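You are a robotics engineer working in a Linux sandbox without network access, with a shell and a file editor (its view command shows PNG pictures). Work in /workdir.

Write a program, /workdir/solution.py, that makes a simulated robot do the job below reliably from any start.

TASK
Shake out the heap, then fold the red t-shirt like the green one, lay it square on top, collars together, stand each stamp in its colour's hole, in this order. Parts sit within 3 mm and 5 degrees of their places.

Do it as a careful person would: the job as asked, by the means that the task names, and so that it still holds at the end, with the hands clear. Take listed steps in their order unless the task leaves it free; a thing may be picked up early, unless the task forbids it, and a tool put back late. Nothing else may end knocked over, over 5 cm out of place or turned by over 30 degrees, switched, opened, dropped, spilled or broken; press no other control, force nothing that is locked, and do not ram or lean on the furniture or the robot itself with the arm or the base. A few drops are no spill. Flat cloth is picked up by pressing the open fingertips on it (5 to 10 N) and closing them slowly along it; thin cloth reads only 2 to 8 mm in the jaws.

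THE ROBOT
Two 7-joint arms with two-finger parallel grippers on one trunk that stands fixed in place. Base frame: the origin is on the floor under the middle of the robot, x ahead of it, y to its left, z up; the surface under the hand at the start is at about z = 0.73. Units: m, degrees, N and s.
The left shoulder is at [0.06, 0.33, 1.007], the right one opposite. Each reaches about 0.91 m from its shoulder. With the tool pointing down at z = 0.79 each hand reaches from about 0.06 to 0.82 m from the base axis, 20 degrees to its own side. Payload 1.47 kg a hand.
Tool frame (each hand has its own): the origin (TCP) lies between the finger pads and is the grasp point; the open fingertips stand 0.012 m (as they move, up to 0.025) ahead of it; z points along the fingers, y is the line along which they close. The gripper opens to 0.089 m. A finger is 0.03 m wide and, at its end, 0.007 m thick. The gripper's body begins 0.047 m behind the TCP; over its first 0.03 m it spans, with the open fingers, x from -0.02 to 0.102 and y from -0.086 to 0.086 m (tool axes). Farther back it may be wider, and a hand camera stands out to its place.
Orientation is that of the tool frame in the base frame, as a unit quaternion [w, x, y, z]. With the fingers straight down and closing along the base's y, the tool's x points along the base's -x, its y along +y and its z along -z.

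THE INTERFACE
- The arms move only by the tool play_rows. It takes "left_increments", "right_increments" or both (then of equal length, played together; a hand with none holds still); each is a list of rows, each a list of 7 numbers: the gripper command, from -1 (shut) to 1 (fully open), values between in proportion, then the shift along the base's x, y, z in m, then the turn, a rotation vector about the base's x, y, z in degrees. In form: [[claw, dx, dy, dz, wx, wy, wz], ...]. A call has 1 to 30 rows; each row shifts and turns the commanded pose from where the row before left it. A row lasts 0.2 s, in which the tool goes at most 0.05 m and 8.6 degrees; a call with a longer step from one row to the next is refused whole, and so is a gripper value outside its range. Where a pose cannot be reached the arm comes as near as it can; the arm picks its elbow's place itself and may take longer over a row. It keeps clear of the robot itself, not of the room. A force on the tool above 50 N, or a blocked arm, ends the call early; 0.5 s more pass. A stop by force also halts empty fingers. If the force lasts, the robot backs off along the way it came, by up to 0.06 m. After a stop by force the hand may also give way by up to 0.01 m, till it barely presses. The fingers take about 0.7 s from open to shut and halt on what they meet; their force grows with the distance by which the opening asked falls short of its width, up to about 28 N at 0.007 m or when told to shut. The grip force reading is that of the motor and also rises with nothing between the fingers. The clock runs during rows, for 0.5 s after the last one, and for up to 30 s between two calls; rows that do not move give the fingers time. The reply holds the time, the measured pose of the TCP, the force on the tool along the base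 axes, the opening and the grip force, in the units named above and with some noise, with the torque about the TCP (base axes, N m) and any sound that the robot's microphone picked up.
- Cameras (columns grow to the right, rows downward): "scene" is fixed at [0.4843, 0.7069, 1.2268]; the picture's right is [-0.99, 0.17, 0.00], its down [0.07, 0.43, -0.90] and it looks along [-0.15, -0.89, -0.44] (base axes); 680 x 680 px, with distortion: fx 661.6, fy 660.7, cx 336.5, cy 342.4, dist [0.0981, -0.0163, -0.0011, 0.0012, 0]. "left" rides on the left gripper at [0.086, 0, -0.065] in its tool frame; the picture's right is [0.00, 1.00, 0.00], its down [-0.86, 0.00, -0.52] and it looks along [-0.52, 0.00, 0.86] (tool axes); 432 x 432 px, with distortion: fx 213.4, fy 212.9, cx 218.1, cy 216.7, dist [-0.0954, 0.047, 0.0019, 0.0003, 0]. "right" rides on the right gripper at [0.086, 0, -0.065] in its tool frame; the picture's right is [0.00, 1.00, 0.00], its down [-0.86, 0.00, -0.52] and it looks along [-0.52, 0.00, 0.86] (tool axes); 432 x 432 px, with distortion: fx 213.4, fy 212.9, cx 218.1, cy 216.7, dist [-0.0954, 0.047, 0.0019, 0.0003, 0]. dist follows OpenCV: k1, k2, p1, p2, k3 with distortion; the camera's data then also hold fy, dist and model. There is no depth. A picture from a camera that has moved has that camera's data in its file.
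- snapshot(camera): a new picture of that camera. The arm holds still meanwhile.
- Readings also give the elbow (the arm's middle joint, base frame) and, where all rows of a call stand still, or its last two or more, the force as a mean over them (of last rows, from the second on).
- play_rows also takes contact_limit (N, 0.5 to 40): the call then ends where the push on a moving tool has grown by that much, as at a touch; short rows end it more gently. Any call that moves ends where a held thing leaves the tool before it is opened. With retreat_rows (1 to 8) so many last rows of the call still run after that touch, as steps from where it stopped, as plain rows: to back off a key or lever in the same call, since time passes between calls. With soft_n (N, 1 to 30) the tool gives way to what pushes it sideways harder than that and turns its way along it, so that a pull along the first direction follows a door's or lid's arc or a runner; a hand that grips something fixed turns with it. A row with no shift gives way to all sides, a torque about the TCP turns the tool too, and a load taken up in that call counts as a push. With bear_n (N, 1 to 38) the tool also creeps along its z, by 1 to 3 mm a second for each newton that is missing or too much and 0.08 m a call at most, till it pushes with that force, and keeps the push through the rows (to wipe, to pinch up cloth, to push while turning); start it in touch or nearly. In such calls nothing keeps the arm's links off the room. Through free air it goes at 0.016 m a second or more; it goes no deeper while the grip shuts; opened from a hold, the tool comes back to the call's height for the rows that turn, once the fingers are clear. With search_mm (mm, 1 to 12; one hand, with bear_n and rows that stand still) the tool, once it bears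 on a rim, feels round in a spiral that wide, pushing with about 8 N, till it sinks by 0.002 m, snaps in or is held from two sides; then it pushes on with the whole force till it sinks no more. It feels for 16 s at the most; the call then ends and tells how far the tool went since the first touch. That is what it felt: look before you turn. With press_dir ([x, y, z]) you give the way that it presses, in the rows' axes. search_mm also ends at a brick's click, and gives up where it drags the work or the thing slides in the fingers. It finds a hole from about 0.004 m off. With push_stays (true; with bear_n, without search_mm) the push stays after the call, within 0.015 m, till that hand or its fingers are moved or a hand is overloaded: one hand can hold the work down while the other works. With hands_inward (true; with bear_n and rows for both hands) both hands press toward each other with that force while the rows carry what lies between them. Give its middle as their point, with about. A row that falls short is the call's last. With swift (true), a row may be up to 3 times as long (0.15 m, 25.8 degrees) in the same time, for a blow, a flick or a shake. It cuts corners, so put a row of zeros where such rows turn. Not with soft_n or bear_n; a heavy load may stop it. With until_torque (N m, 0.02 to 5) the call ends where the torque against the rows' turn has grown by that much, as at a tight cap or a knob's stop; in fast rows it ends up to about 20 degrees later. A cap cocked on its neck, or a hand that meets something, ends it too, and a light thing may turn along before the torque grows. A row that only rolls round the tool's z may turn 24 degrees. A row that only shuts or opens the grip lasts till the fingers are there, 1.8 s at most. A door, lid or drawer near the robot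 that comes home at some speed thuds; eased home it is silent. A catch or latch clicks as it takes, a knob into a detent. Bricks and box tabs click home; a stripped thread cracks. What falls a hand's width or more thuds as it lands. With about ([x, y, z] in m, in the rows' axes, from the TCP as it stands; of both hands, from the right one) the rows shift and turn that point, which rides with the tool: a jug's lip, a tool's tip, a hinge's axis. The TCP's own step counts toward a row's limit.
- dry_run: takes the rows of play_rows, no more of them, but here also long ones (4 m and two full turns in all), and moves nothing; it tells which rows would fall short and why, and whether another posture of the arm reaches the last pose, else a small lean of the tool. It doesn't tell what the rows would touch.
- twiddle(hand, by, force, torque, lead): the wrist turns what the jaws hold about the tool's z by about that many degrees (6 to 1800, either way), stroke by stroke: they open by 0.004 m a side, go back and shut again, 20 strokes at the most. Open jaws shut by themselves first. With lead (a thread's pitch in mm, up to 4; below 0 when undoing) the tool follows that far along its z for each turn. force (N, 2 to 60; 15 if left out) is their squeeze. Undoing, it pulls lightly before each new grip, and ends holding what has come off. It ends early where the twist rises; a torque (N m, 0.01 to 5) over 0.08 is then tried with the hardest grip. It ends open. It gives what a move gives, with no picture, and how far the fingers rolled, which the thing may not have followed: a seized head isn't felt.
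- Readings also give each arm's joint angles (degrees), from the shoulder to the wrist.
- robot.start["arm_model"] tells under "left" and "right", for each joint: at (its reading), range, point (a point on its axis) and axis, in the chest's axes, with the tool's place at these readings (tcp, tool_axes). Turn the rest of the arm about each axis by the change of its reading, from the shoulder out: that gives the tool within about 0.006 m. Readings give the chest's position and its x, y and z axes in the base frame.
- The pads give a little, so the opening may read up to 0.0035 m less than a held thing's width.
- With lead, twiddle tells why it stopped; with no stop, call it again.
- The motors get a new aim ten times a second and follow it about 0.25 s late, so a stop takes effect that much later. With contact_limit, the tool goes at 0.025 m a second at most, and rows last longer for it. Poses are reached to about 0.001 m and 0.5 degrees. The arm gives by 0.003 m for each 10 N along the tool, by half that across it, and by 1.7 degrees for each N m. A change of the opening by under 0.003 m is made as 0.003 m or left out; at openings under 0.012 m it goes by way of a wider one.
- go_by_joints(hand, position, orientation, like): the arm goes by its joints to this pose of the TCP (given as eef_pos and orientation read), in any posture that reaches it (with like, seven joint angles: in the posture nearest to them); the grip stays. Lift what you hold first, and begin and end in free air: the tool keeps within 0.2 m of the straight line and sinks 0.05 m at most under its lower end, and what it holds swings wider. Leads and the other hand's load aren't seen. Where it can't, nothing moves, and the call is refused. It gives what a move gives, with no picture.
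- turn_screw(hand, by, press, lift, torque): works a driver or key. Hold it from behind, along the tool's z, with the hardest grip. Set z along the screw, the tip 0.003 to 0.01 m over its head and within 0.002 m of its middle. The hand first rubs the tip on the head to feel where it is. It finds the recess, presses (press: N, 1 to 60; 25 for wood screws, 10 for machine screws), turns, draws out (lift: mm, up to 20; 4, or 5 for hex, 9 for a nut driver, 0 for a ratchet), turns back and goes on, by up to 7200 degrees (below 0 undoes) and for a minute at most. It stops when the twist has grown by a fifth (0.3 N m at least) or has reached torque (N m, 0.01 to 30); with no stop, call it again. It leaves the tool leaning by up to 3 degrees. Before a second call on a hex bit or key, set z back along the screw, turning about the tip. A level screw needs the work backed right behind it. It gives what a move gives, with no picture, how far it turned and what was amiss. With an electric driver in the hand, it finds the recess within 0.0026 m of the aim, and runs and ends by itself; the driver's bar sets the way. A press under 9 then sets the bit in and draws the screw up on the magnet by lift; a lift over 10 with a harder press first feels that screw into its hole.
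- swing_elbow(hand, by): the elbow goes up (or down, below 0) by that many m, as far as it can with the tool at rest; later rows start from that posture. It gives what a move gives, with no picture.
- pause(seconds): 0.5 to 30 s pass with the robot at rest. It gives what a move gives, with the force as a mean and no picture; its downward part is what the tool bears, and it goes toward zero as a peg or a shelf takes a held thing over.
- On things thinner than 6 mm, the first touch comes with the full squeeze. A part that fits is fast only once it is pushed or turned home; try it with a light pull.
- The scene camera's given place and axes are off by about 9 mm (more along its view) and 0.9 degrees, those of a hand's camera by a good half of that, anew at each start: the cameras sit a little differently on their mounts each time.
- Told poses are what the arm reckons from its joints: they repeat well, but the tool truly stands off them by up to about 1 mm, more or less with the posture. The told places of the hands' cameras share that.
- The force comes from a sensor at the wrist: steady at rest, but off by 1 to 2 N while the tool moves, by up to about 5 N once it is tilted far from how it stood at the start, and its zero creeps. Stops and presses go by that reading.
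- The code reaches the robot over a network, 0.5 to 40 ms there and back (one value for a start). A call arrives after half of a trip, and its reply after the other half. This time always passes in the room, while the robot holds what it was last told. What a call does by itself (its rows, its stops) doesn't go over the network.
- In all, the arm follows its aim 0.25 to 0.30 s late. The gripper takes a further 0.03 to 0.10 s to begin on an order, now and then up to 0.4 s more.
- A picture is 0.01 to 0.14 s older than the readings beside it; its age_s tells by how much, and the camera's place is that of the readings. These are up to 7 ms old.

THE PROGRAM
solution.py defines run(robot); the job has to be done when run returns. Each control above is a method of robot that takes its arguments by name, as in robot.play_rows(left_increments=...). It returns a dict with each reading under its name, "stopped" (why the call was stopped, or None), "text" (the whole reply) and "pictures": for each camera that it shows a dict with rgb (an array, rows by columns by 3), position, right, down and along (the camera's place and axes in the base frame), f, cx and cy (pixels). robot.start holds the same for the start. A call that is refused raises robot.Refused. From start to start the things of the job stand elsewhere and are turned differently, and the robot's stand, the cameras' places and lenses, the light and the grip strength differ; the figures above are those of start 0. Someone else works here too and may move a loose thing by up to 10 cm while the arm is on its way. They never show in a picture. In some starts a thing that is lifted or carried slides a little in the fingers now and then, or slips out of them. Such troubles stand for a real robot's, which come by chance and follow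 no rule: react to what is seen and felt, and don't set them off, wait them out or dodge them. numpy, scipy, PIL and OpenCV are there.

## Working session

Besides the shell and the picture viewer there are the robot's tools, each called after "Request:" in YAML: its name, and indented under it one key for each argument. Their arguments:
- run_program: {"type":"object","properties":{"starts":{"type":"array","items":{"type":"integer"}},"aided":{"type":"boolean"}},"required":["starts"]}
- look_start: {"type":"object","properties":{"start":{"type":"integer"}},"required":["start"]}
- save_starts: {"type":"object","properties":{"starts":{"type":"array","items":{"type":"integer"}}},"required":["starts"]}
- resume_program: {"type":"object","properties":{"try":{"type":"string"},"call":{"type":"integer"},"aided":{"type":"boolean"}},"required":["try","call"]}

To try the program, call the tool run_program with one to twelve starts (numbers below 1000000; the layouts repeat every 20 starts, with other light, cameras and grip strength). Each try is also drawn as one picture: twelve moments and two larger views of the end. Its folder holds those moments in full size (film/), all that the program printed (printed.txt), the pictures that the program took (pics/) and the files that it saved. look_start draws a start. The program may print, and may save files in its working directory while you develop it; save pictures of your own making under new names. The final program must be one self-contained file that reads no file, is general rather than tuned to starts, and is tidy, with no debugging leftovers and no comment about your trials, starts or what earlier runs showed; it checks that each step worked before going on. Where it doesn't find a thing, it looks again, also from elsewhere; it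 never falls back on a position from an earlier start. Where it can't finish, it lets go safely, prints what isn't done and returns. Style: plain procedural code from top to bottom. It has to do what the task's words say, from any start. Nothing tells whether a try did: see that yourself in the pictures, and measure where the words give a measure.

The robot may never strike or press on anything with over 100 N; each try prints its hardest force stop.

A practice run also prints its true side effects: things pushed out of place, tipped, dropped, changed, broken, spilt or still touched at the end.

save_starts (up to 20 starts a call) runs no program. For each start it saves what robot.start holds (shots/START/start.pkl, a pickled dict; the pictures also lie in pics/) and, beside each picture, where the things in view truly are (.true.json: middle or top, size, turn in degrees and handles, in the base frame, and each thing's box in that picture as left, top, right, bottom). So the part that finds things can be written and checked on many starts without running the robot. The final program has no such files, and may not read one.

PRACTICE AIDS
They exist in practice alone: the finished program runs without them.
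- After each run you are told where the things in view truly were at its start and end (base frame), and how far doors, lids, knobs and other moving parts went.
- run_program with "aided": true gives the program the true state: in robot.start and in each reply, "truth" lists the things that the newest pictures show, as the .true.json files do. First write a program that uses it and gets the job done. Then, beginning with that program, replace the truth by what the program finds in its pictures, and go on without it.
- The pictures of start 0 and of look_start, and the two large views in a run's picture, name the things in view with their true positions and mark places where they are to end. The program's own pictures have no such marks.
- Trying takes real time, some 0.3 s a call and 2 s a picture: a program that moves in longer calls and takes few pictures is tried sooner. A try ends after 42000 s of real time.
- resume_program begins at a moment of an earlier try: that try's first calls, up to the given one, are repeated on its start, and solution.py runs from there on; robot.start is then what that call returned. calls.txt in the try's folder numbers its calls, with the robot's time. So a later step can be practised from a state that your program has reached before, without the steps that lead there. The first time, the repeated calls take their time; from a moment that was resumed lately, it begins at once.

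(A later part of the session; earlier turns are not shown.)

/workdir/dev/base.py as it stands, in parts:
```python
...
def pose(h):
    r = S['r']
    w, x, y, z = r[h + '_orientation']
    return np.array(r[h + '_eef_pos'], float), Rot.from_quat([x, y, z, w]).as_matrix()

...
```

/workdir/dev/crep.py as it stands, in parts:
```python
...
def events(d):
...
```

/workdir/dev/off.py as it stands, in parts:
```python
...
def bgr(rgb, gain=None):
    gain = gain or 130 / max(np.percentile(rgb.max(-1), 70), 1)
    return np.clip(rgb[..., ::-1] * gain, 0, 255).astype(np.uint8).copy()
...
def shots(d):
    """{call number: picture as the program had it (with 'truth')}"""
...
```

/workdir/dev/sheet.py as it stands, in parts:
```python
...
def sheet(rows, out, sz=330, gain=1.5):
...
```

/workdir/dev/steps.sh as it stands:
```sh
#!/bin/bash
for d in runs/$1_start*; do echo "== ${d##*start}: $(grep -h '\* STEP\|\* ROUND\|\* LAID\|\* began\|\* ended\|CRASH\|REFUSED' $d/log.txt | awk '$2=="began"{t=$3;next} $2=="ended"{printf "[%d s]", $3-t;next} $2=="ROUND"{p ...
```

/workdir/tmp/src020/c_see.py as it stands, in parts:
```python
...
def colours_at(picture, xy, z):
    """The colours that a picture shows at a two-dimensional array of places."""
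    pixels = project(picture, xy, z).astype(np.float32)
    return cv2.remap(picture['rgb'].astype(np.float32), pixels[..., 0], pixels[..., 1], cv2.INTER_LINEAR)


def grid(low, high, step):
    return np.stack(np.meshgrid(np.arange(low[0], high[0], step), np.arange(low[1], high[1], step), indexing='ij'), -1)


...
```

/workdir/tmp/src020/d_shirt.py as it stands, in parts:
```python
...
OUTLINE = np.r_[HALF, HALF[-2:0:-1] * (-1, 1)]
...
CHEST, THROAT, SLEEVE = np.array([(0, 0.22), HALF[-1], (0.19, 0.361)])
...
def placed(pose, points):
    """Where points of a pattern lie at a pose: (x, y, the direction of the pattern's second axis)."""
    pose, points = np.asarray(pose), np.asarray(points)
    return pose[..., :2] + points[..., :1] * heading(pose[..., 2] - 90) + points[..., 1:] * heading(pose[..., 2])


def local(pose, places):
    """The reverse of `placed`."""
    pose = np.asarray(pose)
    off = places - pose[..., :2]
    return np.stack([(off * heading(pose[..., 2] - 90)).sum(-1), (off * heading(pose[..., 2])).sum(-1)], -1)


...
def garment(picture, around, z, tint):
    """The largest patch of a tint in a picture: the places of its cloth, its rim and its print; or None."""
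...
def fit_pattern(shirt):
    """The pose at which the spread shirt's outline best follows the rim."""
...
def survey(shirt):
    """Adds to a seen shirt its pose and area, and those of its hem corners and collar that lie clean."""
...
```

```bash
cd /workdir; bash dev/steps.sh 020; for s in 81 83 85 86 89 90 91 82 84; do echo "=== $s"; grep -h '\* SHIRT\|\* SIDES\|\* stroke' runs/020_start$s/log.txt | cut -c1-170 | sed 's/  \* //' ; done
```

```text
== 80: | rope rope diagonal corner rope rope diagonal shoulders hem side fold fold half pile LAID | tray rope rope shoulders side fold fold half pile LAID [5173 s]
== 81: | rope rope diagonal shoulders rope rope diagonal corner shoulders side side side side hem(n) shoulders side side | side side side side hem(n) shoulders side side side side hem(n) shoulders [6026 s]
== 82: | rope rope diagonal shoulders hem side fold fold half pile LAID | tray rope rope diagonal shoulders rope rope diagonal shoulders side side side side hem(n) shoulders hem side [5786 s]
== 83: | rope rope diagonal corner(n) rope rope diagonal shoulders side side side side hem(n) shoulders side side side side | side side side side hem rope rope diagonal corner shoulders side [6011 s]
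== 84: | rope rope diagonal corner rope rope diagonal shoulders side side side side hem(n) shoulders side fold fold half(X) half pile LAID | tray rope rope diagonal corner rope rope diagonal corner side(n) hem [6106 s]
== 85: | rope rope diagonal shoulders tail side(n) hem side side side side hem(n) shoulders side side side side hem(n) shoulders | hem side side side side hem(n) shoulders side side side side [6115 s]
== 86: | rope rope diagonal shoulders side side side side hem(n) shoulders hem side side side side shoulders hem | side side side side hem(n) shoulders hem side side side side [6128 s]
== 87: | rope rope diagonal shoulders hem side fold fold half pile LAID | tray rope rope diagonal shoulders side fold fold half pile LAID [4522 s]
== 88: | rope rope diagonal corner hem side shoulders side fold fold half pile LAID | tray rope rope diagonal shoulders side fold fold half(X) half pile LAID [5049 s]
== 89: | rope rope diagonal shoulders side side side side hem(n) shoulders hem side side side side hem(n) shoulders hem | side side side side hem(n) shoulders side side side side hem rope [6047 s]
== 90: | rope rope diagonal shoulders rope rope diagonal shoulders hem side fold | side side side side hem(n) shoulders side side side side hem(n) shoulders side side side side hem(n) shoulders [6052 s]
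== 91: | rope rope diagonal shoulders hem side side side side hem(n) shoulders side side side side hem side | side side side side hem(n) shoulders side fold fold half pile LAID [6170 s]
=== 81
SHIRT 0  area 0.0288 print 0 [ 0.1974 -0.0326 42.9691] misfit 0.09525666 hems [] collar False
SHIRT 1 rope area 0.0546 print 409 [   0.5423    0.4848 -109.6825] misfit 0.033267904 hems [] collar False
SHIRT 2 rope area 0.0548 print 93 [  0.3736   0.5168 -78.3583] misfit 0.08108552 hems [] collar False
SHIRT 3 diagonal area 0.0809 print 276 [   0.8098    0.2852 -160.2358] misfit 0.039677396 hems [] collar True
SHIRT 4 shoulders area 0.0984 print 0 [  0.6982   0.0509 151.709 ] misfit 0.037973747 hems [] collar False
SHIRT 5 rope area 0.0658 print 237 [   0.5707    0.4909 -110.4015] misfit 0.027708791 hems [] collar False
SHIRT 6 rope area 0.0505 print 0 [   0.6927    0.3136 -182.9937] misfit 0.10725355 hems [] collar False
SHIRT 7 diagonal area 0.0795 print 0 [  0.6496   0.1155 105.9128] misfit 0.11107609 hems [] collar False
SHIRT 8 corner area 0.1026 print 0 [ 0.5554 -0.0212 84.7308] misfit 0.0371557 hems [] collar True
SHIRT 9 shoulders area 0.1384 print 1405 [  0.3985   0.3043 -26.6508] misfit 0.011784073 hems [1, -1] collar True
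stroke 0.025
SHIRT 10 side area 0.1318 print 0 [   0.6757    0.4018 -117.9411] misfit 0.0045282454 hems [1, -1] collar True
SIDES 0.2536 -0.1728 [0.1199 0.124  0.1281 0.1323]
stroke 0.025
SHIRT 11 side area 0.1355 print 1523 [   0.6274    0.3723 -112.5011] misfit 0.010462447 hems [1, -1] collar True
SIDES 0.2378 -0.1642 [0.1505 0.1534 0.1561 0.1583]
stroke 0.025
SHIRT 12 side area 0.1332 print 0 [   0.6142    0.3679 -108.8774] misfit 0.009853331 hems [1, -1] collar True
SIDES 0.2469 -0.1547 [0.1508 0.1456 0.1435 0.1459]
stroke 0.025
SHIRT 13 side area 0.1272 print 1421 [   0.6464    0.3641 -113.5552] misfit 0.015837321 hems [1, -1] collar True
SIDES 0.2229 -0.1502 [0.1445 0.1459 0.1455 0.1449]
SHIRT 14 shoulders area 0.135 print 0 [  0.3911   0.2628 -19.3734] misfit 0.0066758087 hems [1, -1] collar True
stroke 0.025
SHIRT 15 side area 0.1296 print 1475 [   0.6159    0.3662 -107.2198] misfit 0.009656516 hems [1, -1] collar True
SIDES 0.2355 -0.151 [0.151  0.1472 0.144  0.1421]
stroke 0.045
SHIRT 0  area 0.1295 print 0 [   0.6366    0.3767 -110.026 ] misfit 0.012441898 hems [1, -1] collar True
stroke 0.025
SHIRT 1 side area 0.1321 print 1497 [   0.6311    0.3659 -111.2893] misfit 0.011488234 hems [1, -1] collar True
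SIDES 0.2368 -0.1555 [0.1507 0.1479 0.147  0.1469]
stroke 0.045
SHIRT 2 side area 0.1249 print 0 [   0.632     0.3728 -110.8621] misfit 0.021218887 hems [1, -1] collar True
SIDES 0.2359 -0.1537 [0.1358 0.1401 0.1394 0.14  ]
stroke 0.045
SHIRT 3 side area 0.1228 print 1359 [   0.6384    0.3578 -110.0797] misfit 0.019498182 hems [1, -1] collar True
SIDES 0.2383 -0.1451 [0.1437 0.1296 0.1307 0.1342]
stroke 0.045
SHIRT 4 side area 0.1247 print 0 [   0.6188    0.3618 -109.9761] misfit 0.026686713 hems [1, -1] collar True
SIDES 0.2339 -0.1548 [0.1496 0.1436 0.1453 0.1424]
SHIRT 5 shoulders area 0.1335 print 1368 [  0.3964   0.2824 -21.1644] misfit 0.00939838 hems [1, -1] collar True
stroke 0.045
SHIRT 6 side area 0.131 print 0 [   0.6414    0.3775 -110.834 ] misfit 0.005285819 hems [1, -1] collar True
SIDES 0.2483 -0.1573 [0.1355 0.1341 0.1328 0.1354]
stroke 0.045
SHIRT 7 side area 0.1365 print 1488 [   0.6117    0.3671 -107.4066] misfit 0.009896643 hems [1, -1] collar True
SIDES 0.2357 -0.1643 [0.1639 0.1602 0.1579 0.1562]
stroke 0.045
SHIRT 8 side area 0.1327 print 0 [   0.6373    0.3725 -108.2248] misfit 0.008108803 hems [1, -1] collar True
SIDES 0.2336 -0.1544 [0.1518 0.1478 0.1501 0.1505]
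stroke 0.025
SHIRT 9 side area 0.1295 print 1158 [   0.6394    0.3795 -112.1377] misfit 0.007942266 hems [1, -1] collar True
SIDES 0.2269 -0.1546 [0.1522 0.1529 0.1503 0.1484]
=== 83
SHIRT 0  area 0.0289 print 0 [   0.5305    0.2252 -103.7514] misfit 0.072219014 hems [] collar False
SHIRT 1 rope area 0.0628 print 390 [ 0.3303  0.1579 73.0741] misfit 0.02716185 hems [] collar False
SHIRT 2 rope area 0.0507 print 0 [  0.393    0.5266 -81.5432] misfit 0.088679716 hems [] collar False
SHIRT 3 diagonal area 0.059 print 101 [  0.6666   0.3966 -88.5154] misfit 0.042076014 hems [] collar False
SHIRT 4 rope area 0.0567 print 593 [  0.5122   0.189  106.4595] misfit 0.07789898 hems [] collar False
SHIRT 5 rope area 0.0526 print 406 [  0.4272   0.4721 -60.7179] misfit 0.08227821 hems [] collar False
SHIRT 6 diagonal area 0.0893 print 0 [   0.7655    0.355  -149.0739] misfit 0.028490428 hems [] collar True
SHIRT 7 shoulders area 0.1418 print 1353 [  0.3976   0.2844 -20.6555] misfit 0.01138459 hems [1, -1] collar True
stroke 0.025
SHIRT 8 side area 0.1312 print 0 [   0.649     0.3938 -109.8979] misfit 0.0027154717 hems [1, -1] collar True
SIDES 0.2471 -0.1566 [0.1323 0.1346 0.1316 0.1319]
stroke 0.045
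SHIRT 9 side area 0.1329 print 1181 [   0.6103    0.3623 -110.4139] misfit 0.01693949 hems [1, -1] collar True
SIDES 0.2334 -0.1728 [0.1567 0.158  0.1588 0.1546]
stroke 0.025
SHIRT 10 side area 0.1322 print 0 [   0.6208    0.395  -110.3609] misfit 0.007136789 hems [1, -1] collar True
SIDES 0.2427 -0.156 [0.1534 0.1529 0.1492 0.1455]
stroke 0.045
SHIRT 11 side area 0.1286 print 1299 [   0.6454    0.3502 -113.9287] misfit 0.025322637 hems [1, -1] collar True
SIDES 0.2313 -0.1661 [0.1439 0.1457 0.1465 0.1509]
SHIRT 12 shoulders area 0.1326 print 0 [  0.3858   0.2637 -19.3486] misfit 0.016272899 hems [1, -1] collar True
stroke 0.025
SHIRT 13 side area 0.132 print 1340 [   0.6249    0.3686 -111.8508] misfit 0.015607501 hems [1, -1] collar True
SIDES 0.2357 -0.1582 [0.1578 0.1574 0.1534 0.1501]
stroke 0.025
SHIRT 14 side area 0.1308 print 0 [   0.6379    0.3815 -111.4813] misfit 0.010266645 hems [1, -1] collar True
SIDES 0.2349 -0.1551 [0.152  0.1546 0.152  0.1509]
stroke 0.025
SHIRT 15 side area 0.1306 print 1359 [   0.6197    0.3719 -111.5256] misfit 0.016090687 hems [1, -1] collar True
SIDES 0.227 -0.1573 [0.1549 0.1561 0.1525 0.1521]
stroke 0.025
SHIRT 0  area 0.1256 print 0 [   0.6276    0.3771 -110.0414] misfit 0.015347494 hems [1, -1] collar True
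stroke 0.025
SHIRT 1 side area 0.127 print 1302 [   0.6056    0.3606 -107.6276] misfit 0.020395799 hems [1, -1] collar True
SIDES 0.2366 -0.1526 [0.1502 0.1442 0.1447 0.1439]
stroke 0.025
SHIRT 2 side area 0.1217 print 0 [   0.6101    0.358  -106.4505] misfit 0.034282293 hems [1, -1] collar True
SIDES 0.2275 -0.1481 [0.1463 0.1438 0.1443 0.1427]
stroke 0.045
SHIRT 3 side area 0.1186 print 1011 [   0.6333    0.3621 -105.5189] misfit 0.019456334 hems [1, -1] collar True
SIDES 0.2389 -0.1458 [0.1369 0.121  0.1178 0.1207]
stroke 0.025
SHIRT 4 side area 0.1209 print 0 [   0.6043    0.3507 -107.0977] misfit 0.041255426 hems [1, -1] collar True
SIDES 0.2212 -0.1498 [0.1492 0.1454 0.1464 0.145 ]
SHIRT 5 hem area 0.1106 print 0 [  0.3103   0.3154 -15.1618] misfit 0.01028577 hems [1, -1] collar False
SHIRT 6 rope area 0.0488 print 0 [ 0.306   0.1873 69.5347] misfit 0.01940701 hems [] collar False
SHIRT 7 rope area 0.0646 print 182 [   0.5717    0.5145 -105.698 ] misfit 0.027251793 hems [] collar False
SHIRT 8 diagonal area 0.093 print 0 [  0.6339   0.0723 118.2193] misfit 0.06952082 hems [] collar False
SHIRT 9 corner area 0.1092 print 1212 [   0.7559    0.3371 -132.701 ] misfit 0.04552652 hems [] collar True
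SHIRT 10 shoulders area 0.1341 print 0 [  0.3879   0.2767 -31.2799] misfit 0.007342933 hems [1, -1] collar True
stroke 0.025
=== 85
SHIRT 0  area 0.0352 print 0 [0.3527 0.114  0.5382] misfit 0.11076053 hems [] collar False
SHIRT 1 rope area 0.0599 print 43 [ 0.3202  0.242  29.9753] misfit 0.09968274 hems [] collar False
SHIRT 2 rope area 0.0611 print 346 [ 0.314   0.2578 61.7331] misfit 0.04736972 hems [] collar False
SHIRT 3 diagonal area 0.0801 print 0 [   0.8192    0.3298 -150.1622] misfit 0.027117608 hems [] collar True
SHIRT 4 shoulders area 0.1097 print 72 [ 0.4051  0.2262 -5.2409] misfit 0.073345214 hems [1, -1] collar False
SHIRT 5 tail area 0.1297 print 1504 [   0.75      0.1541 -200.5004] misfit 0.021368464 hems [1, -1] collar True
stroke 0.025
SHIRT 6 hem area 0.1313 print 0 [ 0.2788  0.3206 -8.5569] misfit 0.014756336 hems [1, -1] collar True
stroke 0.045
SHIRT 7 side area 0.1379 print 1528 [   0.6382    0.3862 -111.896 ] misfit 0.003375069 hems [1, -1] collar True
SIDES 0.2523 -0.1615 [0.159  0.1539 0.1537 0.1508]
stroke 0.025
SHIRT 8 side area 0.1294 print 0 [   0.6557    0.3785 -112.7469] misfit 0.0034605179 hems [1, -1] collar True
SIDES 0.2546 -0.1536 [0.1151 0.1172 0.1215 0.1234]
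stroke 0.045
SHIRT 9 side area 0.1322 print 1501 [   0.6167    0.3672 -110.5835] misfit 0.017162101 hems [1, -1] collar True
SIDES 0.233 -0.1717 [0.1549 0.1559 0.1569 0.156 ]
stroke 0.045
SHIRT 10 side area 0.1334 print 0 [   0.6491    0.381  -111.7342] misfit 0.0060172244 hems [1, -1] collar True
SIDES 0.2451 -0.156 [0.1556 0.1481 0.1465 0.1476]
SHIRT 11 shoulders area 0.1313 print 1293 [  0.3877   0.2703 -19.0285] misfit 0.013898505 hems [1, -1] collar True
stroke 0.025
SHIRT 12 side area 0.1295 print 0 [   0.6527    0.3849 -113.9907] misfit 0.006899098 hems [1, -1] collar True
SIDES 0.2449 -0.1574 [0.1292 0.1337 0.1311 0.1354]
stroke 0.045
SHIRT 13 side area 0.1326 print 1366 [   0.5999    0.3669 -106.8674] misfit 0.017393393 hems [1, -1] collar True
SIDES 0.2291 -0.1732 [0.1609 0.1581 0.1588 0.1609]
stroke 0.025
SHIRT 14 side area 0.1276 print 0 [   0.6146    0.3798 -109.0562] misfit 0.0151791945 hems [1, -1] collar True
SIDES 0.2283 -0.1554 [0.1517 0.1549 0.1492 0.1467]
stroke 0.045
SHIRT 15 side area 0.1219 print 1118 [   0.646     0.3521 -109.3146] misfit 0.017747922 hems [1, -1] collar True
SIDES 0.2308 -0.1394 [0.1374 0.1365 0.1336 0.1319]
SHIRT 0  area 0.1198 print 0 [  0.3815   0.2476 -12.6877] misfit 0.03308996 hems [1, -1] collar False
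SHIRT 1 hem area 0.1306 print 0 [  0.3219   0.3241 -22.448 ] misfit 0.0053531206 hems [1, -1] collar True
stroke 0.025
SHIRT 2 side area 0.1282 print 1034 [   0.6032    0.3566 -113.0614] misfit 0.026757794 hems [1, -1] collar True
SIDES 0.224 -0.1792 [0.1563 0.1527 0.156  0.1577]
stroke 0.025
SHIRT 3 side area 0.1226 print 0 [   0.6187    0.3697 -106.2307] misfit 0.019321993 hems [1, -1] collar True
SIDES 0.2248 -0.147 [0.1406 0.1458 0.1415 0.1406]
stroke 0.045
SHIRT 4 side area 0.1291 print 977 [   0.6381    0.3719 -109.0334] misfit 0.009893554 hems [1, -1] collar True
SIDES 0.2352 -0.1478 [0.1478 0.1422 0.1459 0.1428]
stroke 0.025
SHIRT 5 side area 0.1234 print 0 [   0.6298    0.3541 -111.8553] misfit 0.033015408 hems [1, -1] collar True
SIDES 0.2355 -0.1542 [0.1417 0.1395 0.1407 0.1411]
SHIRT 6 shoulders area 0.1282 print 1318 [  0.4029   0.2869 -26.302 ] misfit 0.024855413 hems [1, -1] collar True
stroke 0.045
SHIRT 7 side area 0.1261 print 0 [   0.628     0.3631 -110.1916] misfit 0.017550115 hems [1, -1] collar True
SIDES 0.2405 -0.1524 [0.1388 0.1394 0.1381 0.1398]
stroke 0.045
SHIRT 8 side area 0.1326 print 1420 [   0.6275    0.3735 -109.484 ] misfit 0.008529101 hems [1, -1] collar True
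SIDES 0.2407 -0.1578 [0.1575 0.1515 0.147  0.1455]
stroke 0.045
SHIRT 9 side area 0.1267 print 0 [   0.6334    0.3725 -108.7696] misfit 0.014511451 hems [1, -1] collar True
SIDES 0.2403 -0.1512 [0.141  0.1382 0.1366 0.1388]
stroke 0.025
=== 86
SHIRT 0  area 0.0289 print 0 [  0.3291   0.2523 -73.1668] misfit 0.105674356 hems [] collar False
SHIRT 1 rope area 0.0511 print 4 [  0.3854   0.5293 -77.244 ] misfit 0.10136714 hems [] collar False
SHIRT 2 rope area 0.0566 print 0 [  0.3792   0.5007 -84.0225] misfit 0.1088229 hems [] collar False
SHIRT 3 diagonal area 0.1039 print 0 [   0.7679    0.3236 -159.8764] misfit 0.027658708 hems [] collar True
SHIRT 4 shoulders area 0.1463 print 1335 [  0.3974   0.2933 -22.8236] misfit 0.0049309093 hems [1, -1] collar True
stroke 0.025
SHIRT 5 side area 0.1334 print 0 [   0.6584    0.3868 -114.7814] misfit 0.0019674168 hems [1, -1] collar True
SIDES 0.2566 -0.1627 [0.1238 0.1245 0.1282 0.1324]
stroke 0.045
SHIRT 6 side area 0.1386 print 1385 [   0.6222    0.3644 -106.7674] misfit 0.004599561 hems [1, -1] collar True
SIDES 0.2468 -0.1596 [0.1562 0.1564 0.1571 0.156 ]
stroke 0.025
SHIRT 7 side area 0.1289 print 0 [   0.6516    0.3903 -113.35  ] misfit 0.004437112 hems [1, -1] collar True
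SIDES 0.2431 -0.1553 [0.1202 0.1309 0.1295 0.1378]
stroke 0.025
SHIRT 8 side area 0.1263 print 1035 [   0.6209    0.3523 -109.0112] misfit 0.01627775 hems [1, -1] collar True
SIDES 0.2199 -0.1489 [0.1484 0.1483 0.1464 0.1458]
SHIRT 9 shoulders area 0.113 print 0 [  0.4145   0.2513 -15.8564] misfit 0.047559418 hems [1, -1] collar False
SHIRT 10 hem area 0.1301 print 0 [  0.3152   0.3106 -20.7913] misfit 0.006282223 hems [1, -1] collar True
stroke 0.025
SHIRT 11 side area 0.1264 print 1218 [   0.6151    0.3792 -110.8574] misfit 0.017350208 hems [1, -1] collar True
SIDES 0.2148 -0.1545 [0.1512 0.152  0.1493 0.1482]
< truncated lines 201-261 >
...-0.1521 [0.1493 0.1503 0.1488 0.144 ]
stroke 0.025
SHIRT 13 side area 0.124 print 1234 [   0.6103    0.3492 -108.6064] misfit 0.02775707 hems [1, -1] collar True
SIDES 0.2292 -0.1545 [0.1502 0.146  0.1462 0.1438]
stroke 0.025
SHIRT 14 side area 0.12 print 0 [   0.6172    0.3679 -107.1885] misfit 0.028605638 hems [1, -1] collar True
SIDES 0.227 -0.1495 [0.1475 0.1469 0.1418 0.1374]
SHIRT 15 shoulders area 0.1216 print 1188 [  0.3942   0.2889 -18.4689] misfit 0.03262341 hems [1, -1] collar False
SHIRT 0  area 0.1377 print 1456 [  0.3223   0.3031 -21.6766] misfit 0.0043147206 hems [1, -1] collar True
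stroke 0.025
SHIRT 1 side area 0.1281 print 0 [   0.6478    0.3882 -112.9881] misfit 0.005713204 hems [1, -1] collar True
SIDES 0.2423 -0.1486 [0.1308 0.1306 0.1332 0.133 ]
stroke 0.025
SHIRT 2 side area 0.1286 print 1365 [   0.631     0.3752 -111.0996] misfit 0.009891735 hems [1, -1] collar True
SIDES 0.2295 -0.152 [0.1436 0.1432 0.144  0.1455]
stroke 0.045
SHIRT 3 side area 0.1325 print 0 [   0.6313    0.3789 -108.0238] misfit 0.009026894 hems [1, -1] collar True
SIDES 0.2384 -0.1606 [0.1606 0.1551 0.1496 0.1492]
stroke 0.025
SHIRT 4 side area 0.1257 print 909 [   0.6144    0.357  -108.8842] misfit 0.026165206 hems [1, -1] collar True
SIDES 0.2269 -0.1566 [0.1565 0.1525 0.1524 0.1522]
SHIRT 5 shoulders area 0.1361 print 0 [  0.3854   0.272  -19.7888] misfit 0.0060374867 hems [1, -1] collar True
stroke 0.025
SHIRT 6 side area 0.1316 print 1474 [   0.6091    0.3647 -106.2164] misfit 0.013194278 hems [1, -1] collar True
SIDES 0.2264 -0.1636 [0.1631 0.1587 0.156  0.1541]
stroke 0.025
SHIRT 7 side area 0.1286 print 0 [   0.6209    0.3838 -108.6028] misfit 0.012635954 hems [1, -1] collar True
SIDES 0.2308 -0.1557 [0.1492 0.1544 0.1508 0.1485]
stroke 0.025
SHIRT 8 side area 0.1267 print 1378 [   0.6211    0.3604 -109.5854] misfit 0.02206603 hems [1, -1] collar True
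SIDES 0.2255 -0.1563 [0.1563 0.1525 0.1468 0.1455]
stroke 0.045
SHIRT 9 side area 0.1238 print 0 [   0.6192    0.3484 -103.8724] misfit 0.028357668 hems [1, -1] collar True
SIDES 0.2358 -0.154 [0.1539 0.1479 0.1472 0.1427]
SHIRT 10 hem area 0.1153 print 0 [  0.3067   0.2801 -13.044 ] misfit 0.012192436 hems [1, -1] collar False
=== 90
SHIRT 0  area 0.029 print 0 [ 0.3951 -0.0711 68.0481] misfit 0.13430567 hems [] collar False
SHIRT 1 rope area 0.0527 print 0 [ 0.3331  0.2489 71.6631] misfit 0.04031392 hems [] collar False
SHIRT 2 rope area 0.0543 print 0 [   0.5722    0.4694 -114.9051] misfit 0.0336825 hems [] collar False
SHIRT 3 diagonal area 0.0813 print 0 [   0.7645    0.2583 -172.4438] misfit 0.0684121 hems [] collar True
SHIRT 4 shoulders area 0.1359 print 1462 [  0.4216   0.3076 -43.1261] misfit 0.025518341 hems [-1] collar True
SHIRT 5 rope area 0.071 print 0 [ 0.3059  0.1526 65.1154] misfit 0.019153288 hems [1] collar False
SHIRT 6 rope area 0.0593 print 122 [  0.3996   0.5001 -87.7293] misfit 0.10068974 hems [] collar False
SHIRT 7 diagonal area 0.094 print 0 [  0.6433   0.1025 110.4189] misfit 0.090496205 hems [] collar True
SHIRT 8 shoulders area 0.1244 print 1220 [  0.3727   0.2605 -13.7555] misfit 0.031043824 hems [1, -1] collar False
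SHIRT 9 hem area 0.1379 print 1466 [  0.3215   0.3157 -21.0098] misfit 0.0032051962 hems [1, -1] collar True
stroke 0.045
SHIRT 10 side area 0.1472 print 0 [   0.6472    0.3909 -117.4673] misfit 0.0025820981 hems [1, -1] collar True
SIDES 0.251 -0.2066 [0.1603 0.1586 0.1594 0.1578]
SHIRT 0  area 0.1157 print 0 [   0.657     0.3895 -118.5858] misfit 0.0019400247 hems [1] collar True
stroke 0.025
SHIRT 1 side area 0.1317 print 1299 [   0.6403    0.3583 -116.8504] misfit 0.0146238785 hems [1, -1] collar True
SIDES 0.2481 -0.177 [0.1351 0.1381 0.1411 0.1432]
stroke 0.045
SHIRT 2 side area 0.1344 print 0 [   0.6287    0.3766 -107.0812] misfit 0.0020903735 hems [1, -1] collar True
SIDES 0.2467 -0.1565 [0.139  0.1451 0.1463 0.1449]
stroke 0.025
SHIRT 3 side area 0.131 print 1141 [   0.6143    0.362  -109.821 ] misfit 0.02296425 hems [1, -1] collar True
SIDES 0.2322 -0.1672 [0.1562 0.1569 0.1571 0.1567]
stroke 0.025
SHIRT 4 side area 0.1276 print 0 [   0.6154    0.3725 -107.4509] misfit 0.01746476 hems [1, -1] collar True
SIDES 0.2416 -0.1523 [0.1473 0.1515 0.151  0.1481]
SHIRT 5 shoulders area 0.1343 print 1422 [  0.3778   0.2579 -18.4618] misfit 0.009034568 hems [1, -1] collar True
stroke 0.025
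SHIRT 6 side area 0.1227 print 0 [   0.646     0.3694 -108.7671] misfit 0.005911353 hems [1, -1] collar True
SIDES 0.2375 -0.1293 [0.1214 0.1212 0.1228 0.1238]
stroke 0.045
SHIRT 7 side area 0.1274 print 1125 [   0.6195    0.3637 -111.4944] misfit 0.020608531 hems [1, -1] collar True
SIDES 0.2289 -0.1619 [0.1483 0.1491 0.1503 0.1522]
stroke 0.025
SHIRT 8 side area 0.1309 print 0 [   0.6397    0.3777 -110.0807] misfit 0.010557371 hems [1, -1] collar True
SIDES 0.2413 -0.1495 [0.1492 0.1484 0.1475 0.1442]
stroke 0.045
SHIRT 9 side area 0.1335 print 1336 [   0.6257    0.3739 -113.2287] misfit 0.011762896 hems [1, -1] collar True
SIDES 0.2345 -0.1666 [0.1554 0.1554 0.1528 0.1531]
SHIRT 10 shoulders area 0.1314 print 0 [  0.3863   0.2666 -22.0565] misfit 0.01741407 hems [1, -1] collar True
stroke 0.025
SHIRT 11 side area 0.1305 print 1399 [   0.6059    0.3718 -107.8461] misfit 0.017482111 hems [1, -1] collar True
SIDES 0.2202 -0.1604 [0.156  0.1579 0.1573 0.1529]
stroke 0.045
SHIRT 12 side area 0.1256 print 0 [   0.6228    0.3789 -108.3931] misfit 0.014393121 hems [1, -1] collar True
SIDES 0.2169 -0.1545 [0.1513 0.1519 0.1481 0.1461]
stroke 0.045
SHIRT 13 side area 0.1305 print 1207 [   0.6396    0.3628 -111.1016] misfit 0.017084308 hems [1, -1] collar True
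SIDES 0.229 -0.159 [0.1577 0.1544 0.1551 0.1581]
stroke 0.045
SHIRT 14 side area 0.1266 print 0 [   0.6312    0.3694 -108.9394] misfit 0.019995583 hems [1, -1] collar True
SIDES 0.2337 -0.1512 [0.1482 0.1468 0.143  0.1454]
=== 91
SHIRT 0  area 0.0355 print 0 [  0.3895   0.2278 -97.0626] misfit 0.121537454 hems [] collar False
SHIRT 1 rope area 0.0536 print 1500 [   0.6246    0.4401 -157.9983] misfit 0.08470439 hems [] collar False
SHIRT 2 rope area 0.0628 print 0 [   0.7071    0.3339 -176.6836] misfit 0.093759045 hems [] collar False
SHIRT 3 diagonal area 0.0847 print 75 [  0.6836   0.0824 114.1954] misfit 0.10768487 hems [] collar True
SHIRT 4 shoulders area 0.1247 print 0 [  0.391    0.2855 -17.1418] misfit 0.032808796 hems [1, -1] collar False
SHIRT 5 hem area 0.1401 print 0 [  0.3242   0.3241 -23.4683] misfit 0.0033532518 hems [1, -1] collar True
stroke 0.025
SHIRT 6 side area 0.14 print 1474 [   0.6245    0.3822 -112.5688] misfit 0.004968058 hems [1, -1] collar True
SIDES 0.2477 -0.1761 [0.1533 0.1555 0.1553 0.155 ]
stroke 0.025
SHIRT 7 side area 0.129 print 0 [   0.6439    0.3876 -112.7271] misfit 0.004836377 hems [1, -1] collar True
SIDES 0.247 -0.1535 [0.1284 0.1268 0.1303 0.1358]
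stroke 0.025
SHIRT 8 side area 0.1269 print 1392 [   0.6085    0.3624 -108.5077] misfit 0.027229706 hems [1, -1] collar True
SIDES 0.2226 -0.1601 [0.1579 0.1573 0.158  0.1568]
stroke 0.045
SHIRT 9 side area 0.1331 print 0 [   0.6347    0.3808 -109.8116] misfit 0.009912959 hems [1, -1] collar True
SIDES 0.2401 -0.1584 [0.1576 0.1526 0.1504 0.1512]
SHIRT 10 shoulders area 0.1356 print 1266 [  0.3939   0.2675 -20.3735] misfit 0.009172835 hems [1, -1] collar True
stroke 0.045
SHIRT 11 side area 0.1347 print 0 [   0.6349    0.3857 -110.1571] misfit 0.0066377064 hems [1, -1] collar True
SIDES 0.2445 -0.1582 [0.154  0.1532 0.1518 0.1493]
stroke 0.025
SHIRT 12 side area 0.1303 print 1205 [   0.6372    0.3853 -113.4777] misfit 0.01193509 hems [1, -1] collar True
SIDES 0.2232 -0.1573 [0.1495 0.1564 0.1567 0.1543]
stroke 0.025
SHIRT 13 side area 0.1251 print 0 [   0.6049    0.371  -106.7426] misfit 0.021425227 hems [1, -1] collar True
SIDES 0.2302 -0.1545 [0.1545 0.1484 0.1435 0.1435]
stroke 0.045
SHIRT 14 side area 0.1256 print 1164 [   0.6303    0.3579 -106.0075] misfit 0.01616738 hems [1, -1] collar True
SIDES 0.2333 -0.1548 [0.1502 0.1373 0.1418 0.1424]
SHIRT 15 hem area 0.12 print 1198 [  0.3403   0.2745 -24.5112] misfit 0.028532684 hems [1, -1] collar True
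stroke 0.025
SHIRT 0  area 0.1228 print 0 [   0.6431    0.34   -120.6725] misfit 0.039089598 hems [1, -1] collar True
stroke 0.025
SHIRT 1 side area 0.1156 print 525 [   0.5895    0.3703 -103.4364] misfit 0.022966791 hems [1, -1] collar True
SIDES 0.2285 -0.1578 [0.1543 0.1362 0.1239 0.1184]
stroke 0.045
SHIRT 2 side area 0.1215 print 0 [   0.6252    0.3531 -104.1025] misfit 0.032276034 hems [1, -1] collar True
SIDES 0.2412 -0.1442 [0.1437 0.1365 0.1366 0.1337]
stroke 0.025
SHIRT 3 side area 0.1166 print 1160 [   0.6224    0.3602 -105.8322] misfit 0.027356965 hems [1, -1] collar True
SIDES 0.227 -0.1468 [0.1391 0.1255 0.1328 0.1322]
stroke 0.025
SHIRT 4 side area 0.1231 print 0 [   0.6302    0.3775 -109.7286] misfit 0.02452109 hems [1, -1] collar True
SIDES 0.2275 -0.1527 [0.1521 0.1472 0.1473 0.1423]
SHIRT 5 shoulders area 0.1383 print 1255 [  0.3823   0.3084 -24.6237] misfit 0.009835598 hems [1, -1] collar True
stroke 0.025
SHIRT 6 side area 0.1359 print 0 [   0.643     0.3914 -115.9381] misfit 0.0043932325 hems [1, -1] collar True
SIDES 0.2463 -0.1714 [0.1413 0.1478 0.1498 0.1527]
=== 82
SHIRT 0  area 0.0286 print 0 [   0.6357    0.0667 -184.5553] misfit 0.1048154 hems [] collar False
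SHIRT 1 rope area 0.0585 print 1031 [  0.4435   0.4346 -59.6257] misfit 0.07064122 hems [] collar False
SHIRT 2 rope area 0.0494 print 0 [   0.5687    0.5049 -102.3748] misfit 0.027943961 hems [] collar False
SHIRT 3 diagonal area 0.0823 print 0 [   0.7864    0.3354 -144.4411] misfit 0.022778576 hems [] collar True
SHIRT 4 shoulders area 0.1148 print 1229 [ 0.3851  0.253  -0.0074] misfit 0.027712591 hems [1, -1] collar False
SHIRT 5 hem area 0.1366 print 1435 [  0.3134   0.3043 -19.4519] misfit 0.0036414142 hems [1, -1] collar True
stroke 0.025
SHIRT 6 side area 0.132 print 0 [   0.6404    0.3865 -112.6475] misfit 0.0030981733 hems [1, -1] collar True
SIDES 0.2524 -0.1593 [0.1272 0.13   0.1323 0.1309]
SHIRT 0  area 0.0458 print 1498 [   0.4529   -0.2588 -189.4844] misfit 0.08828188 hems [] collar False
SHIRT 1 tray area 0.0294 print 657 [  0.3785   0.2082 -86.1632] misfit 0.09861045 hems [] collar False
SHIRT 2 rope area 0.0564 print 0 [   0.587     0.4771 -127.1674] misfit 0.03929357 hems [] collar False
SHIRT 3 rope area 0.062 print 1362 [  0.3708   0.4787 -81.7696] misfit 0.11761873 hems [] collar False
SHIRT 4 diagonal area 0.0757 print 0 [  0.7434   0.0349 125.4862] misfit 0.13007931 hems [] collar True
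SHIRT 5 shoulders area 0.0753 print 1082 [   0.699     0.3324 -116.452 ] misfit 0.1022049 hems [] collar True
SHIRT 6 rope area 0.0772 print 1174 [   0.5553    0.4545 -134.1548] misfit 0.05235626 hems [] collar False
SHIRT 7 rope area 0.0648 print 18 [ 0.3316  0.1971 46.0439] misfit 0.083376065 hems [] collar False
SHIRT 8 diagonal area 0.095 print 0 [  0.682    0.0864 121.5695] misfit 0.10505229 hems [] collar True
SHIRT 9 shoulders area 0.1441 print 1384 [  0.3738   0.2822 -18.8645] misfit 0.0038060315 hems [1, -1] collar True
stroke 0.025
SHIRT 10 side area 0.1292 print 0 [   0.6521    0.3805 -113.5189] misfit 0.0043048463 hems [1, -1] collar True
SIDES 0.259 -0.1466 [0.1244 0.1229 0.1235 0.1247]
stroke 0.025
SHIRT 11 side area 0.1259 print 1415 [   0.6215    0.3755 -109.5763] misfit 0.023064934 hems [1, -1] collar True
SIDES 0.2422 -0.1546 [0.1533 0.1538 0.1525 0.1498]
stroke 0.045
SHIRT 12 side area 0.1346 print 0 [   0.6336    0.3736 -110.6757] misfit 0.0057717036 hems [1, -1] collar True
SIDES 0.2486 -0.1605 [0.1444 0.1499 0.1517 0.1494]
stroke 0.045
SHIRT 13 side area 0.1338 print 1384 [   0.6093    0.3772 -109.4824] misfit 0.011820253 hems [1, -1] collar True
SIDES 0.232 -0.1689 [0.1575 0.156  0.1559 0.1557]
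SHIRT 14 shoulders area 0.1191 print 0 [  0.3925   0.2822 -18.4171] misfit 0.037457705 hems [1, -1] collar False
SHIRT 15 hem area 0.1356 print 0 [  0.3233   0.3224 -23.0562] misfit 0.0035897205 hems [1, -1] collar True
stroke 0.025
=== 84
SHIRT 0  area 0.0286 print 0 [  0.3573   0.2752 -15.7883] misfit 0.07107585 hems [] collar False
SHIRT 1 rope area 0.0515 print 14 [  0.3843   0.4572 -80.2812] misfit 0.09049635 hems [] collar False
SHIRT 2 rope area 0.0546 print 0 [  0.3803   0.5019 -75.9019] misfit 0.10273704 hems [] collar False
SHIRT 3 diagonal area 0.0544 print 0 [   0.77      0.3173 -151.1923] misfit 0.042287987 hems [] collar False
SHIRT 4 corner area 0.0884 print 0 [  0.7272   0.0945 157.5147] misfit 0.020027062 hems [] collar False
SHIRT 5 rope area 0.0575 print 0 [  0.3793   0.4857 -70.532 ] misfit 0.09315951 hems [] collar False
SHIRT 6 rope area 0.0579 print 581 [  0.482    0.1963 101.9501] misfit 0.08132551 hems [] collar False
SHIRT 7 diagonal area 0.1043 print 1382 [  0.6227   0.1025 108.559 ] misfit 0.08255901 hems [] collar True
SHIRT 8 shoulders area 0.1415 print 0 [ 0.3431  0.2322 -2.4217] misfit 0.004055132 hems [1] collar True
stroke 0.045
SHIRT 9 side area 0.1334 print 1143 [   0.6093    0.3647 -111.2061] misfit 0.017006658 hems [1, -1] collar True
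SIDES 0.2357 -0.1721 [0.1629 0.1589 0.1568 0.1551]
stroke 0.045
SHIRT 10 side area 0.1303 print 0 [   0.6199    0.3806 -107.9334] misfit 0.01027944 hems [1, -1] collar True
SIDES 0.2433 -0.1531 [0.1466 0.1531 0.1481 0.1438]
stroke 0.045
SHIRT 11 side area 0.1235 print 1496 [   0.6195    0.3719 -108.3688] misfit 0.025326489 hems [1, -1] collar True
SIDES 0.2324 -0.1549 [0.153  0.1498 0.1491 0.1459]
stroke 0.025
SHIRT 12 side area 0.1297 print 0 [   0.6278    0.3782 -112.2871] misfit 0.020879984 hems [1, -1] collar True
SIDES 0.2378 -0.1656 [0.1554 0.1525 0.1545 0.1514]
SHIRT 13 shoulders area 0.1343 print 1355 [  0.4015   0.269  -20.767 ] misfit 0.013716665 hems [1, -1] collar True
stroke 0.045
SHIRT 14 side area 0.1372 print 0 [   0.6423    0.3925 -112.9722] misfit 0.0032888236 hems [1, -1] collar True
SIDES 0.2481 -0.1692 [0.1577 0.1533 0.1504 0.1475]
SHIRT 0  area 0.0555 print 1654 [ 0.3364 -0.4019 87.7265] misfit 0.08403302 hems [] collar False
SHIRT 1 tray area 0.0339 print 259 [ 0.3937  0.0552 99.1843] misfit 0.089813 hems [] collar False
SHIRT 2 rope area 0.039 print 0 [   0.5892    0.4727 -116.3058] misfit 0.084943056 hems [] collar False
SHIRT 3 rope area 0.0542 print 0 [   0.553     0.478  -110.4206] misfit 0.042837374 hems [] collar False
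SHIRT 4 diagonal area 0.0733 print 79 [   0.7967    0.292  -156.6016] misfit 0.03414481 hems [] collar False
SHIRT 5 corner area 0.1013 print 0 [   0.7413    0.0919 -198.8914] misfit 0.017156223 hems [] collar False
SHIRT 6 rope area 0.0531 print 0 [  0.5339   0.1014 106.0681] misfit 0.07539791 hems [] collar False
SHIRT 7 rope area 0.0545 print 0 [ 0.3515  0.1721 75.9731] misfit 0.02486975 hems [] collar False
SHIRT 8 diagonal area 0.0674 print 57 [ 0.6387  0.0578 89.3083] misfit 0.12387867 hems [] collar False
SHIRT 9 corner area 0.1326 print 0 [ 0.5254  0.0084 79.7167] misfit 0.016502928 hems [1, -1] collar True
stroke 0.025
```

```bash
cd /workdir; cat dev/crep.py; cat tmp/c33.py; cat tmp/c29.py
```

```text
"""Sheet of the shirt as seen after each step: crep.py RUN size first last lanes..."""
import sys, re; sys.path.insert(0,'/workdir/dev')
from off import *
def events(d):
    out, last, step, tag = [], None, 'heap', None
    for line in open(d + '/log.txt'):
        m = re.match(r'#(\d+) SNAP (\w+)', line)
        if m:
            last = int(m[1])
            if tag: out.append((last, 'peek ' + tag + ' ' + m[2])); tag = None
        elif '* PEEK' in line: tag = line.split()[2]
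        elif '* STEP' in line: w = line.split(); step = w[2] + ('' if w[3] == 'True' else ' X')
        elif '* SEEN' in line: out.append((last, 'seen ' + line.split()[2] + ' ' + step)); step = '?'
    return out
def topview(p, label, centre, half=0.33, z=0.734, res=0.0015, marks=True):
    lo, hi = np.array(centre) - half, np.array(centre) + half
    im = bgr(colours_at(p, grid(lo, hi, res), z))[::-1, ::-1].copy()
    pix = lambda q: np.round(np.c_[(hi[1] - q[:, 1]) / res, (hi[0] - q[:, 0]) / res]).astype(np.int32)
    t = p['truth'].get('red t-shirt')
    if t and marks and 'own_corners' in t:
        for q, c in zip(pix(np.array(t['own_corners'] + [t['neck']])), [(255, 255, 0)] * 2 + [(0, 255, 0)] * 2 + [(255, 0, 0)]): cv2.circle(im, tuple(q), 4, c, -1)
        label += ' %.0f%%' % (100 * t['lies_open'])
    cv2.putText(im, label, (3, 24), 0, 0.85, (0, 255, 255), 2)
    return im, pix
if __name__ == '__main__':
    run, size, a, b = sys.argv[1], *map(int, sys.argv[2:5]); rows = []
    for k in sys.argv[5:]:
        d = f'runs/{run}_start{k}'; S = shots(d); ev = [e for e in events(d) if e[1].startswith('seen shirt')]
        rows.append([topview(S[n], f'{k}#{n} ' + lab[11:], (0.49, 0.27 - 0.15 * (int(k) % 20 == 13)), 0.36)[0] for n, lab in ev[a:b]])
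    sheet(rows, 'tmp/a.png', size)
"""Side-lay results with the outline: c33.py size kind RUN..."""
import sys; sys.path.insert(0,'/workdir/dev')
from crep import *
ims=[]
for run in sys.argv[3:]:
  for d in sorted(glob.glob(f'runs/{run}_start*')):
    prev=None; step=None; last=None; n=None; S=None
    for l in open(d+'/log.txt'):
        if l.startswith('#') and 'play_rows' in l: last=l
        m=re.match(r'#(\d+) SNAP (left|right)',l)
        if m: n=int(m[1])
        if 'PEEK held' in l: held=float(re.search(r'[lr] \[\s*([-\d.]+)',last)[1])
        if '* stretched' in l: stretched=float(l.split()[2])
        if '* STEP' in l: step=l.split()[2:]
        m=re.search(r'SHIRT \d+ .*area ([\d.]+) print (\d+) \[(.*?)\] misfit ([\d.]+)',l)
        if m:
            cur=dict(up=int(m[2])>300,th=float(m[3].split()[2])%360,mis=min(float(m[4]),0.099))
            if step and step[0]=='side' and step[1]=='True' and prev and prev['mis']<0.009 and prev['th']>300 and ('b' if held>0.55 else 'a')==sys.argv[2]:
                S=S or shots(d); g=survey(garment(S[n],(0.47,0.2),0.734,'red')); pose=fit_pattern(g); c=np.r_[placed(pose,CHEST),pose[2]]
                G=grid((-0.26,-0.28),(0.26,0.28),0.001)[::-1,:,::-1]
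                im=bgr(colours_at(S[n],placed(c,G),0.734)); im=np.uint8(255*(im/255.)**0.65)
                grey=cv2.GaussianBlur(im,(0,0),1.2).astype(float); im=np.uint8(np.clip(grey+1.5*(grey-cv2.GaussianBlur(grey,(0,0),8)),0,255))
                q=OUTLINE-CHEST; cv2.polylines(im,[np.int32(np.c_[(q[:,0]+0.28)/0.001,(0.26-q[:,1])/0.001])],True,(255,255,0),1)
                cv2.putText(im,'%s#%d m%.0f>%.0f sp%.0f'%(d[5:].replace('_start','/'),n,1000*prev['mis'],1000*cur['mis'],1000*stretched),(3,24),0,0.8,(0,255,255),2); ims.append(im)
            prev=cur; step=None
ims=ims[:12]
sheet([ims[i:i+4] for i in range(0,len(ims),4)],'tmp/a.png',int(sys.argv[1]))
"""Spread, strip, packet and pile, turned upright: c29.py size RUN/lane[:round] ..."""
import sys; sys.path.insert(0,'/workdir/dev')
from crep import *
def upright(p,pose,half,z,label,res=0.0008):
    g=grid((-half[1],-half[0]),(half[1],half[0]),res)[::-1,:,::-1]
    im=colours_at(p,placed(pose,g),z); im=bgr(im); im=np.uint8(255*(im/255.)**0.65)
    grey=cv2.GaussianBlur(im,(0,0),1.2).astype(float); im=np.uint8(np.clip(grey+1.5*(grey-cv2.GaussianBlur(grey,(0,0),8)),0,255))
    cv2.putText(im,label,(3,24),0,0.85,(0,255,255),2); return im
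cols=[]
for a in sys.argv[2:]:
    run,k=a.split('/'); k,*r=k.split(':'); r=int(r[0]) if r else 0
    d=f'runs/{run}_start{k}'; S=shots(d); ev=events(d)
    end=[n for n,lab in ev if lab.startswith('seen red')][r]
    seen=[(n,lab) for n,lab in ev if lab.startswith('seen shirt') and n<end]
    f=[i for i,(n,lab) in enumerate(seen) if lab.startswith('seen shirt fold')][-1]
    col=[]
    for n,half in ((seen[f-2][0],(0.26,0.24)),(seen[f][0],(0.13,0.24)),(seen[f+1][0],(0.13,0.13))):
        g=garment(S[n],(0.47,0.2),0.734,'red')
        pose=box_of(g,247 if half[1]>0.2 else 67)[0] if half[0]<0.2 else np.r_[placed(fit_pattern(g),CHEST),fit_pattern(g)[2]]
        col.append(upright(S[n],pose,half,0.738,a,0.0008*half[0]/0.13))
    c=np.mean(list(S[end]['rings'].values()),0)-(0,0.14)
    col.append(upright(S[end],np.r_[c,0],(0.13,0.13),0.766,'pile'))
    cols.append(np.vstack([cv2.resize(i,(326,int(i.shape[0]*326/i.shape[1]))) for i in col]))
h=min(c.shape[0] for c in cols); im=np.hstack([c[:h] for c in cols]); s=int(sys.argv[1])/326
cv2.imwrite('tmp/a.png',cv2.resize(im,None,fx=s,fy=s,interpolation=cv2.INTER_AREA))
```

```bash
cd /workdir; cat > tmp/c41.py <<'E'
"""Sequence of side lays with the aligned outline: c41.py size RUN/lane:first:last ..."""
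import sys; sys.path.insert(0,'/workdir/dev')
from crep import *
rows=[]
for a in sys.argv[2:]:
    rl,i0,i1=a.split(':'); run,k=rl.split('/'); d=f'runs/{run}_start{k}'; S=shots(d)
    ev=[e for e in events(d) if e[1].startswith('seen shirt')]
    row=[]
    for n,lab in ev[int(i0):int(i1)]:
        g=survey(garment(S[n],(0.5,0.2),0.734,'red')); pose=g['pose']; c=np.r_[placed(fit_pattern(g),CHEST),fit_pattern(g)[2]]
        G=grid((-0.26,-0.28),(0.26,0.28),0.001)[::-1,:,::-1]
        im=bgr(colours_at(S[n],placed(c,G),0.734)); im=np.uint8(255*(im/255.)**0.65)
        grey=cv2.GaussianBlur(im,(0,0),1.2).astype(float); im=np.uint8(np.clip(grey+1.5*(grey-cv2.GaussianBlur(grey,(0,0),8)),0,255))
        q=local(c,placed(pose,OUTLINE)); cv2.polylines(im,[np.int32(np.c_[(q[:,0]+0.28)/0.001,(0.26-q[:,1])/0.001])],True,(255,255,0),1)
        cv2.putText(im,'%s#%d %s m%.0f th%.0f'%(k,n,lab[11:],1000*g['misfit'],pose[2]%360),(3,24),0,0.8,(0,255,255),2); row.append(im)
    rows.append(row)
sheet(rows,'tmp/a.png',int(sys.argv[1]))
E
python3 tmp/c41.py 400 020/81:9:14 020/83:7:12 020/86:4:9 020/91:5:10
```

```text
(no output)
```

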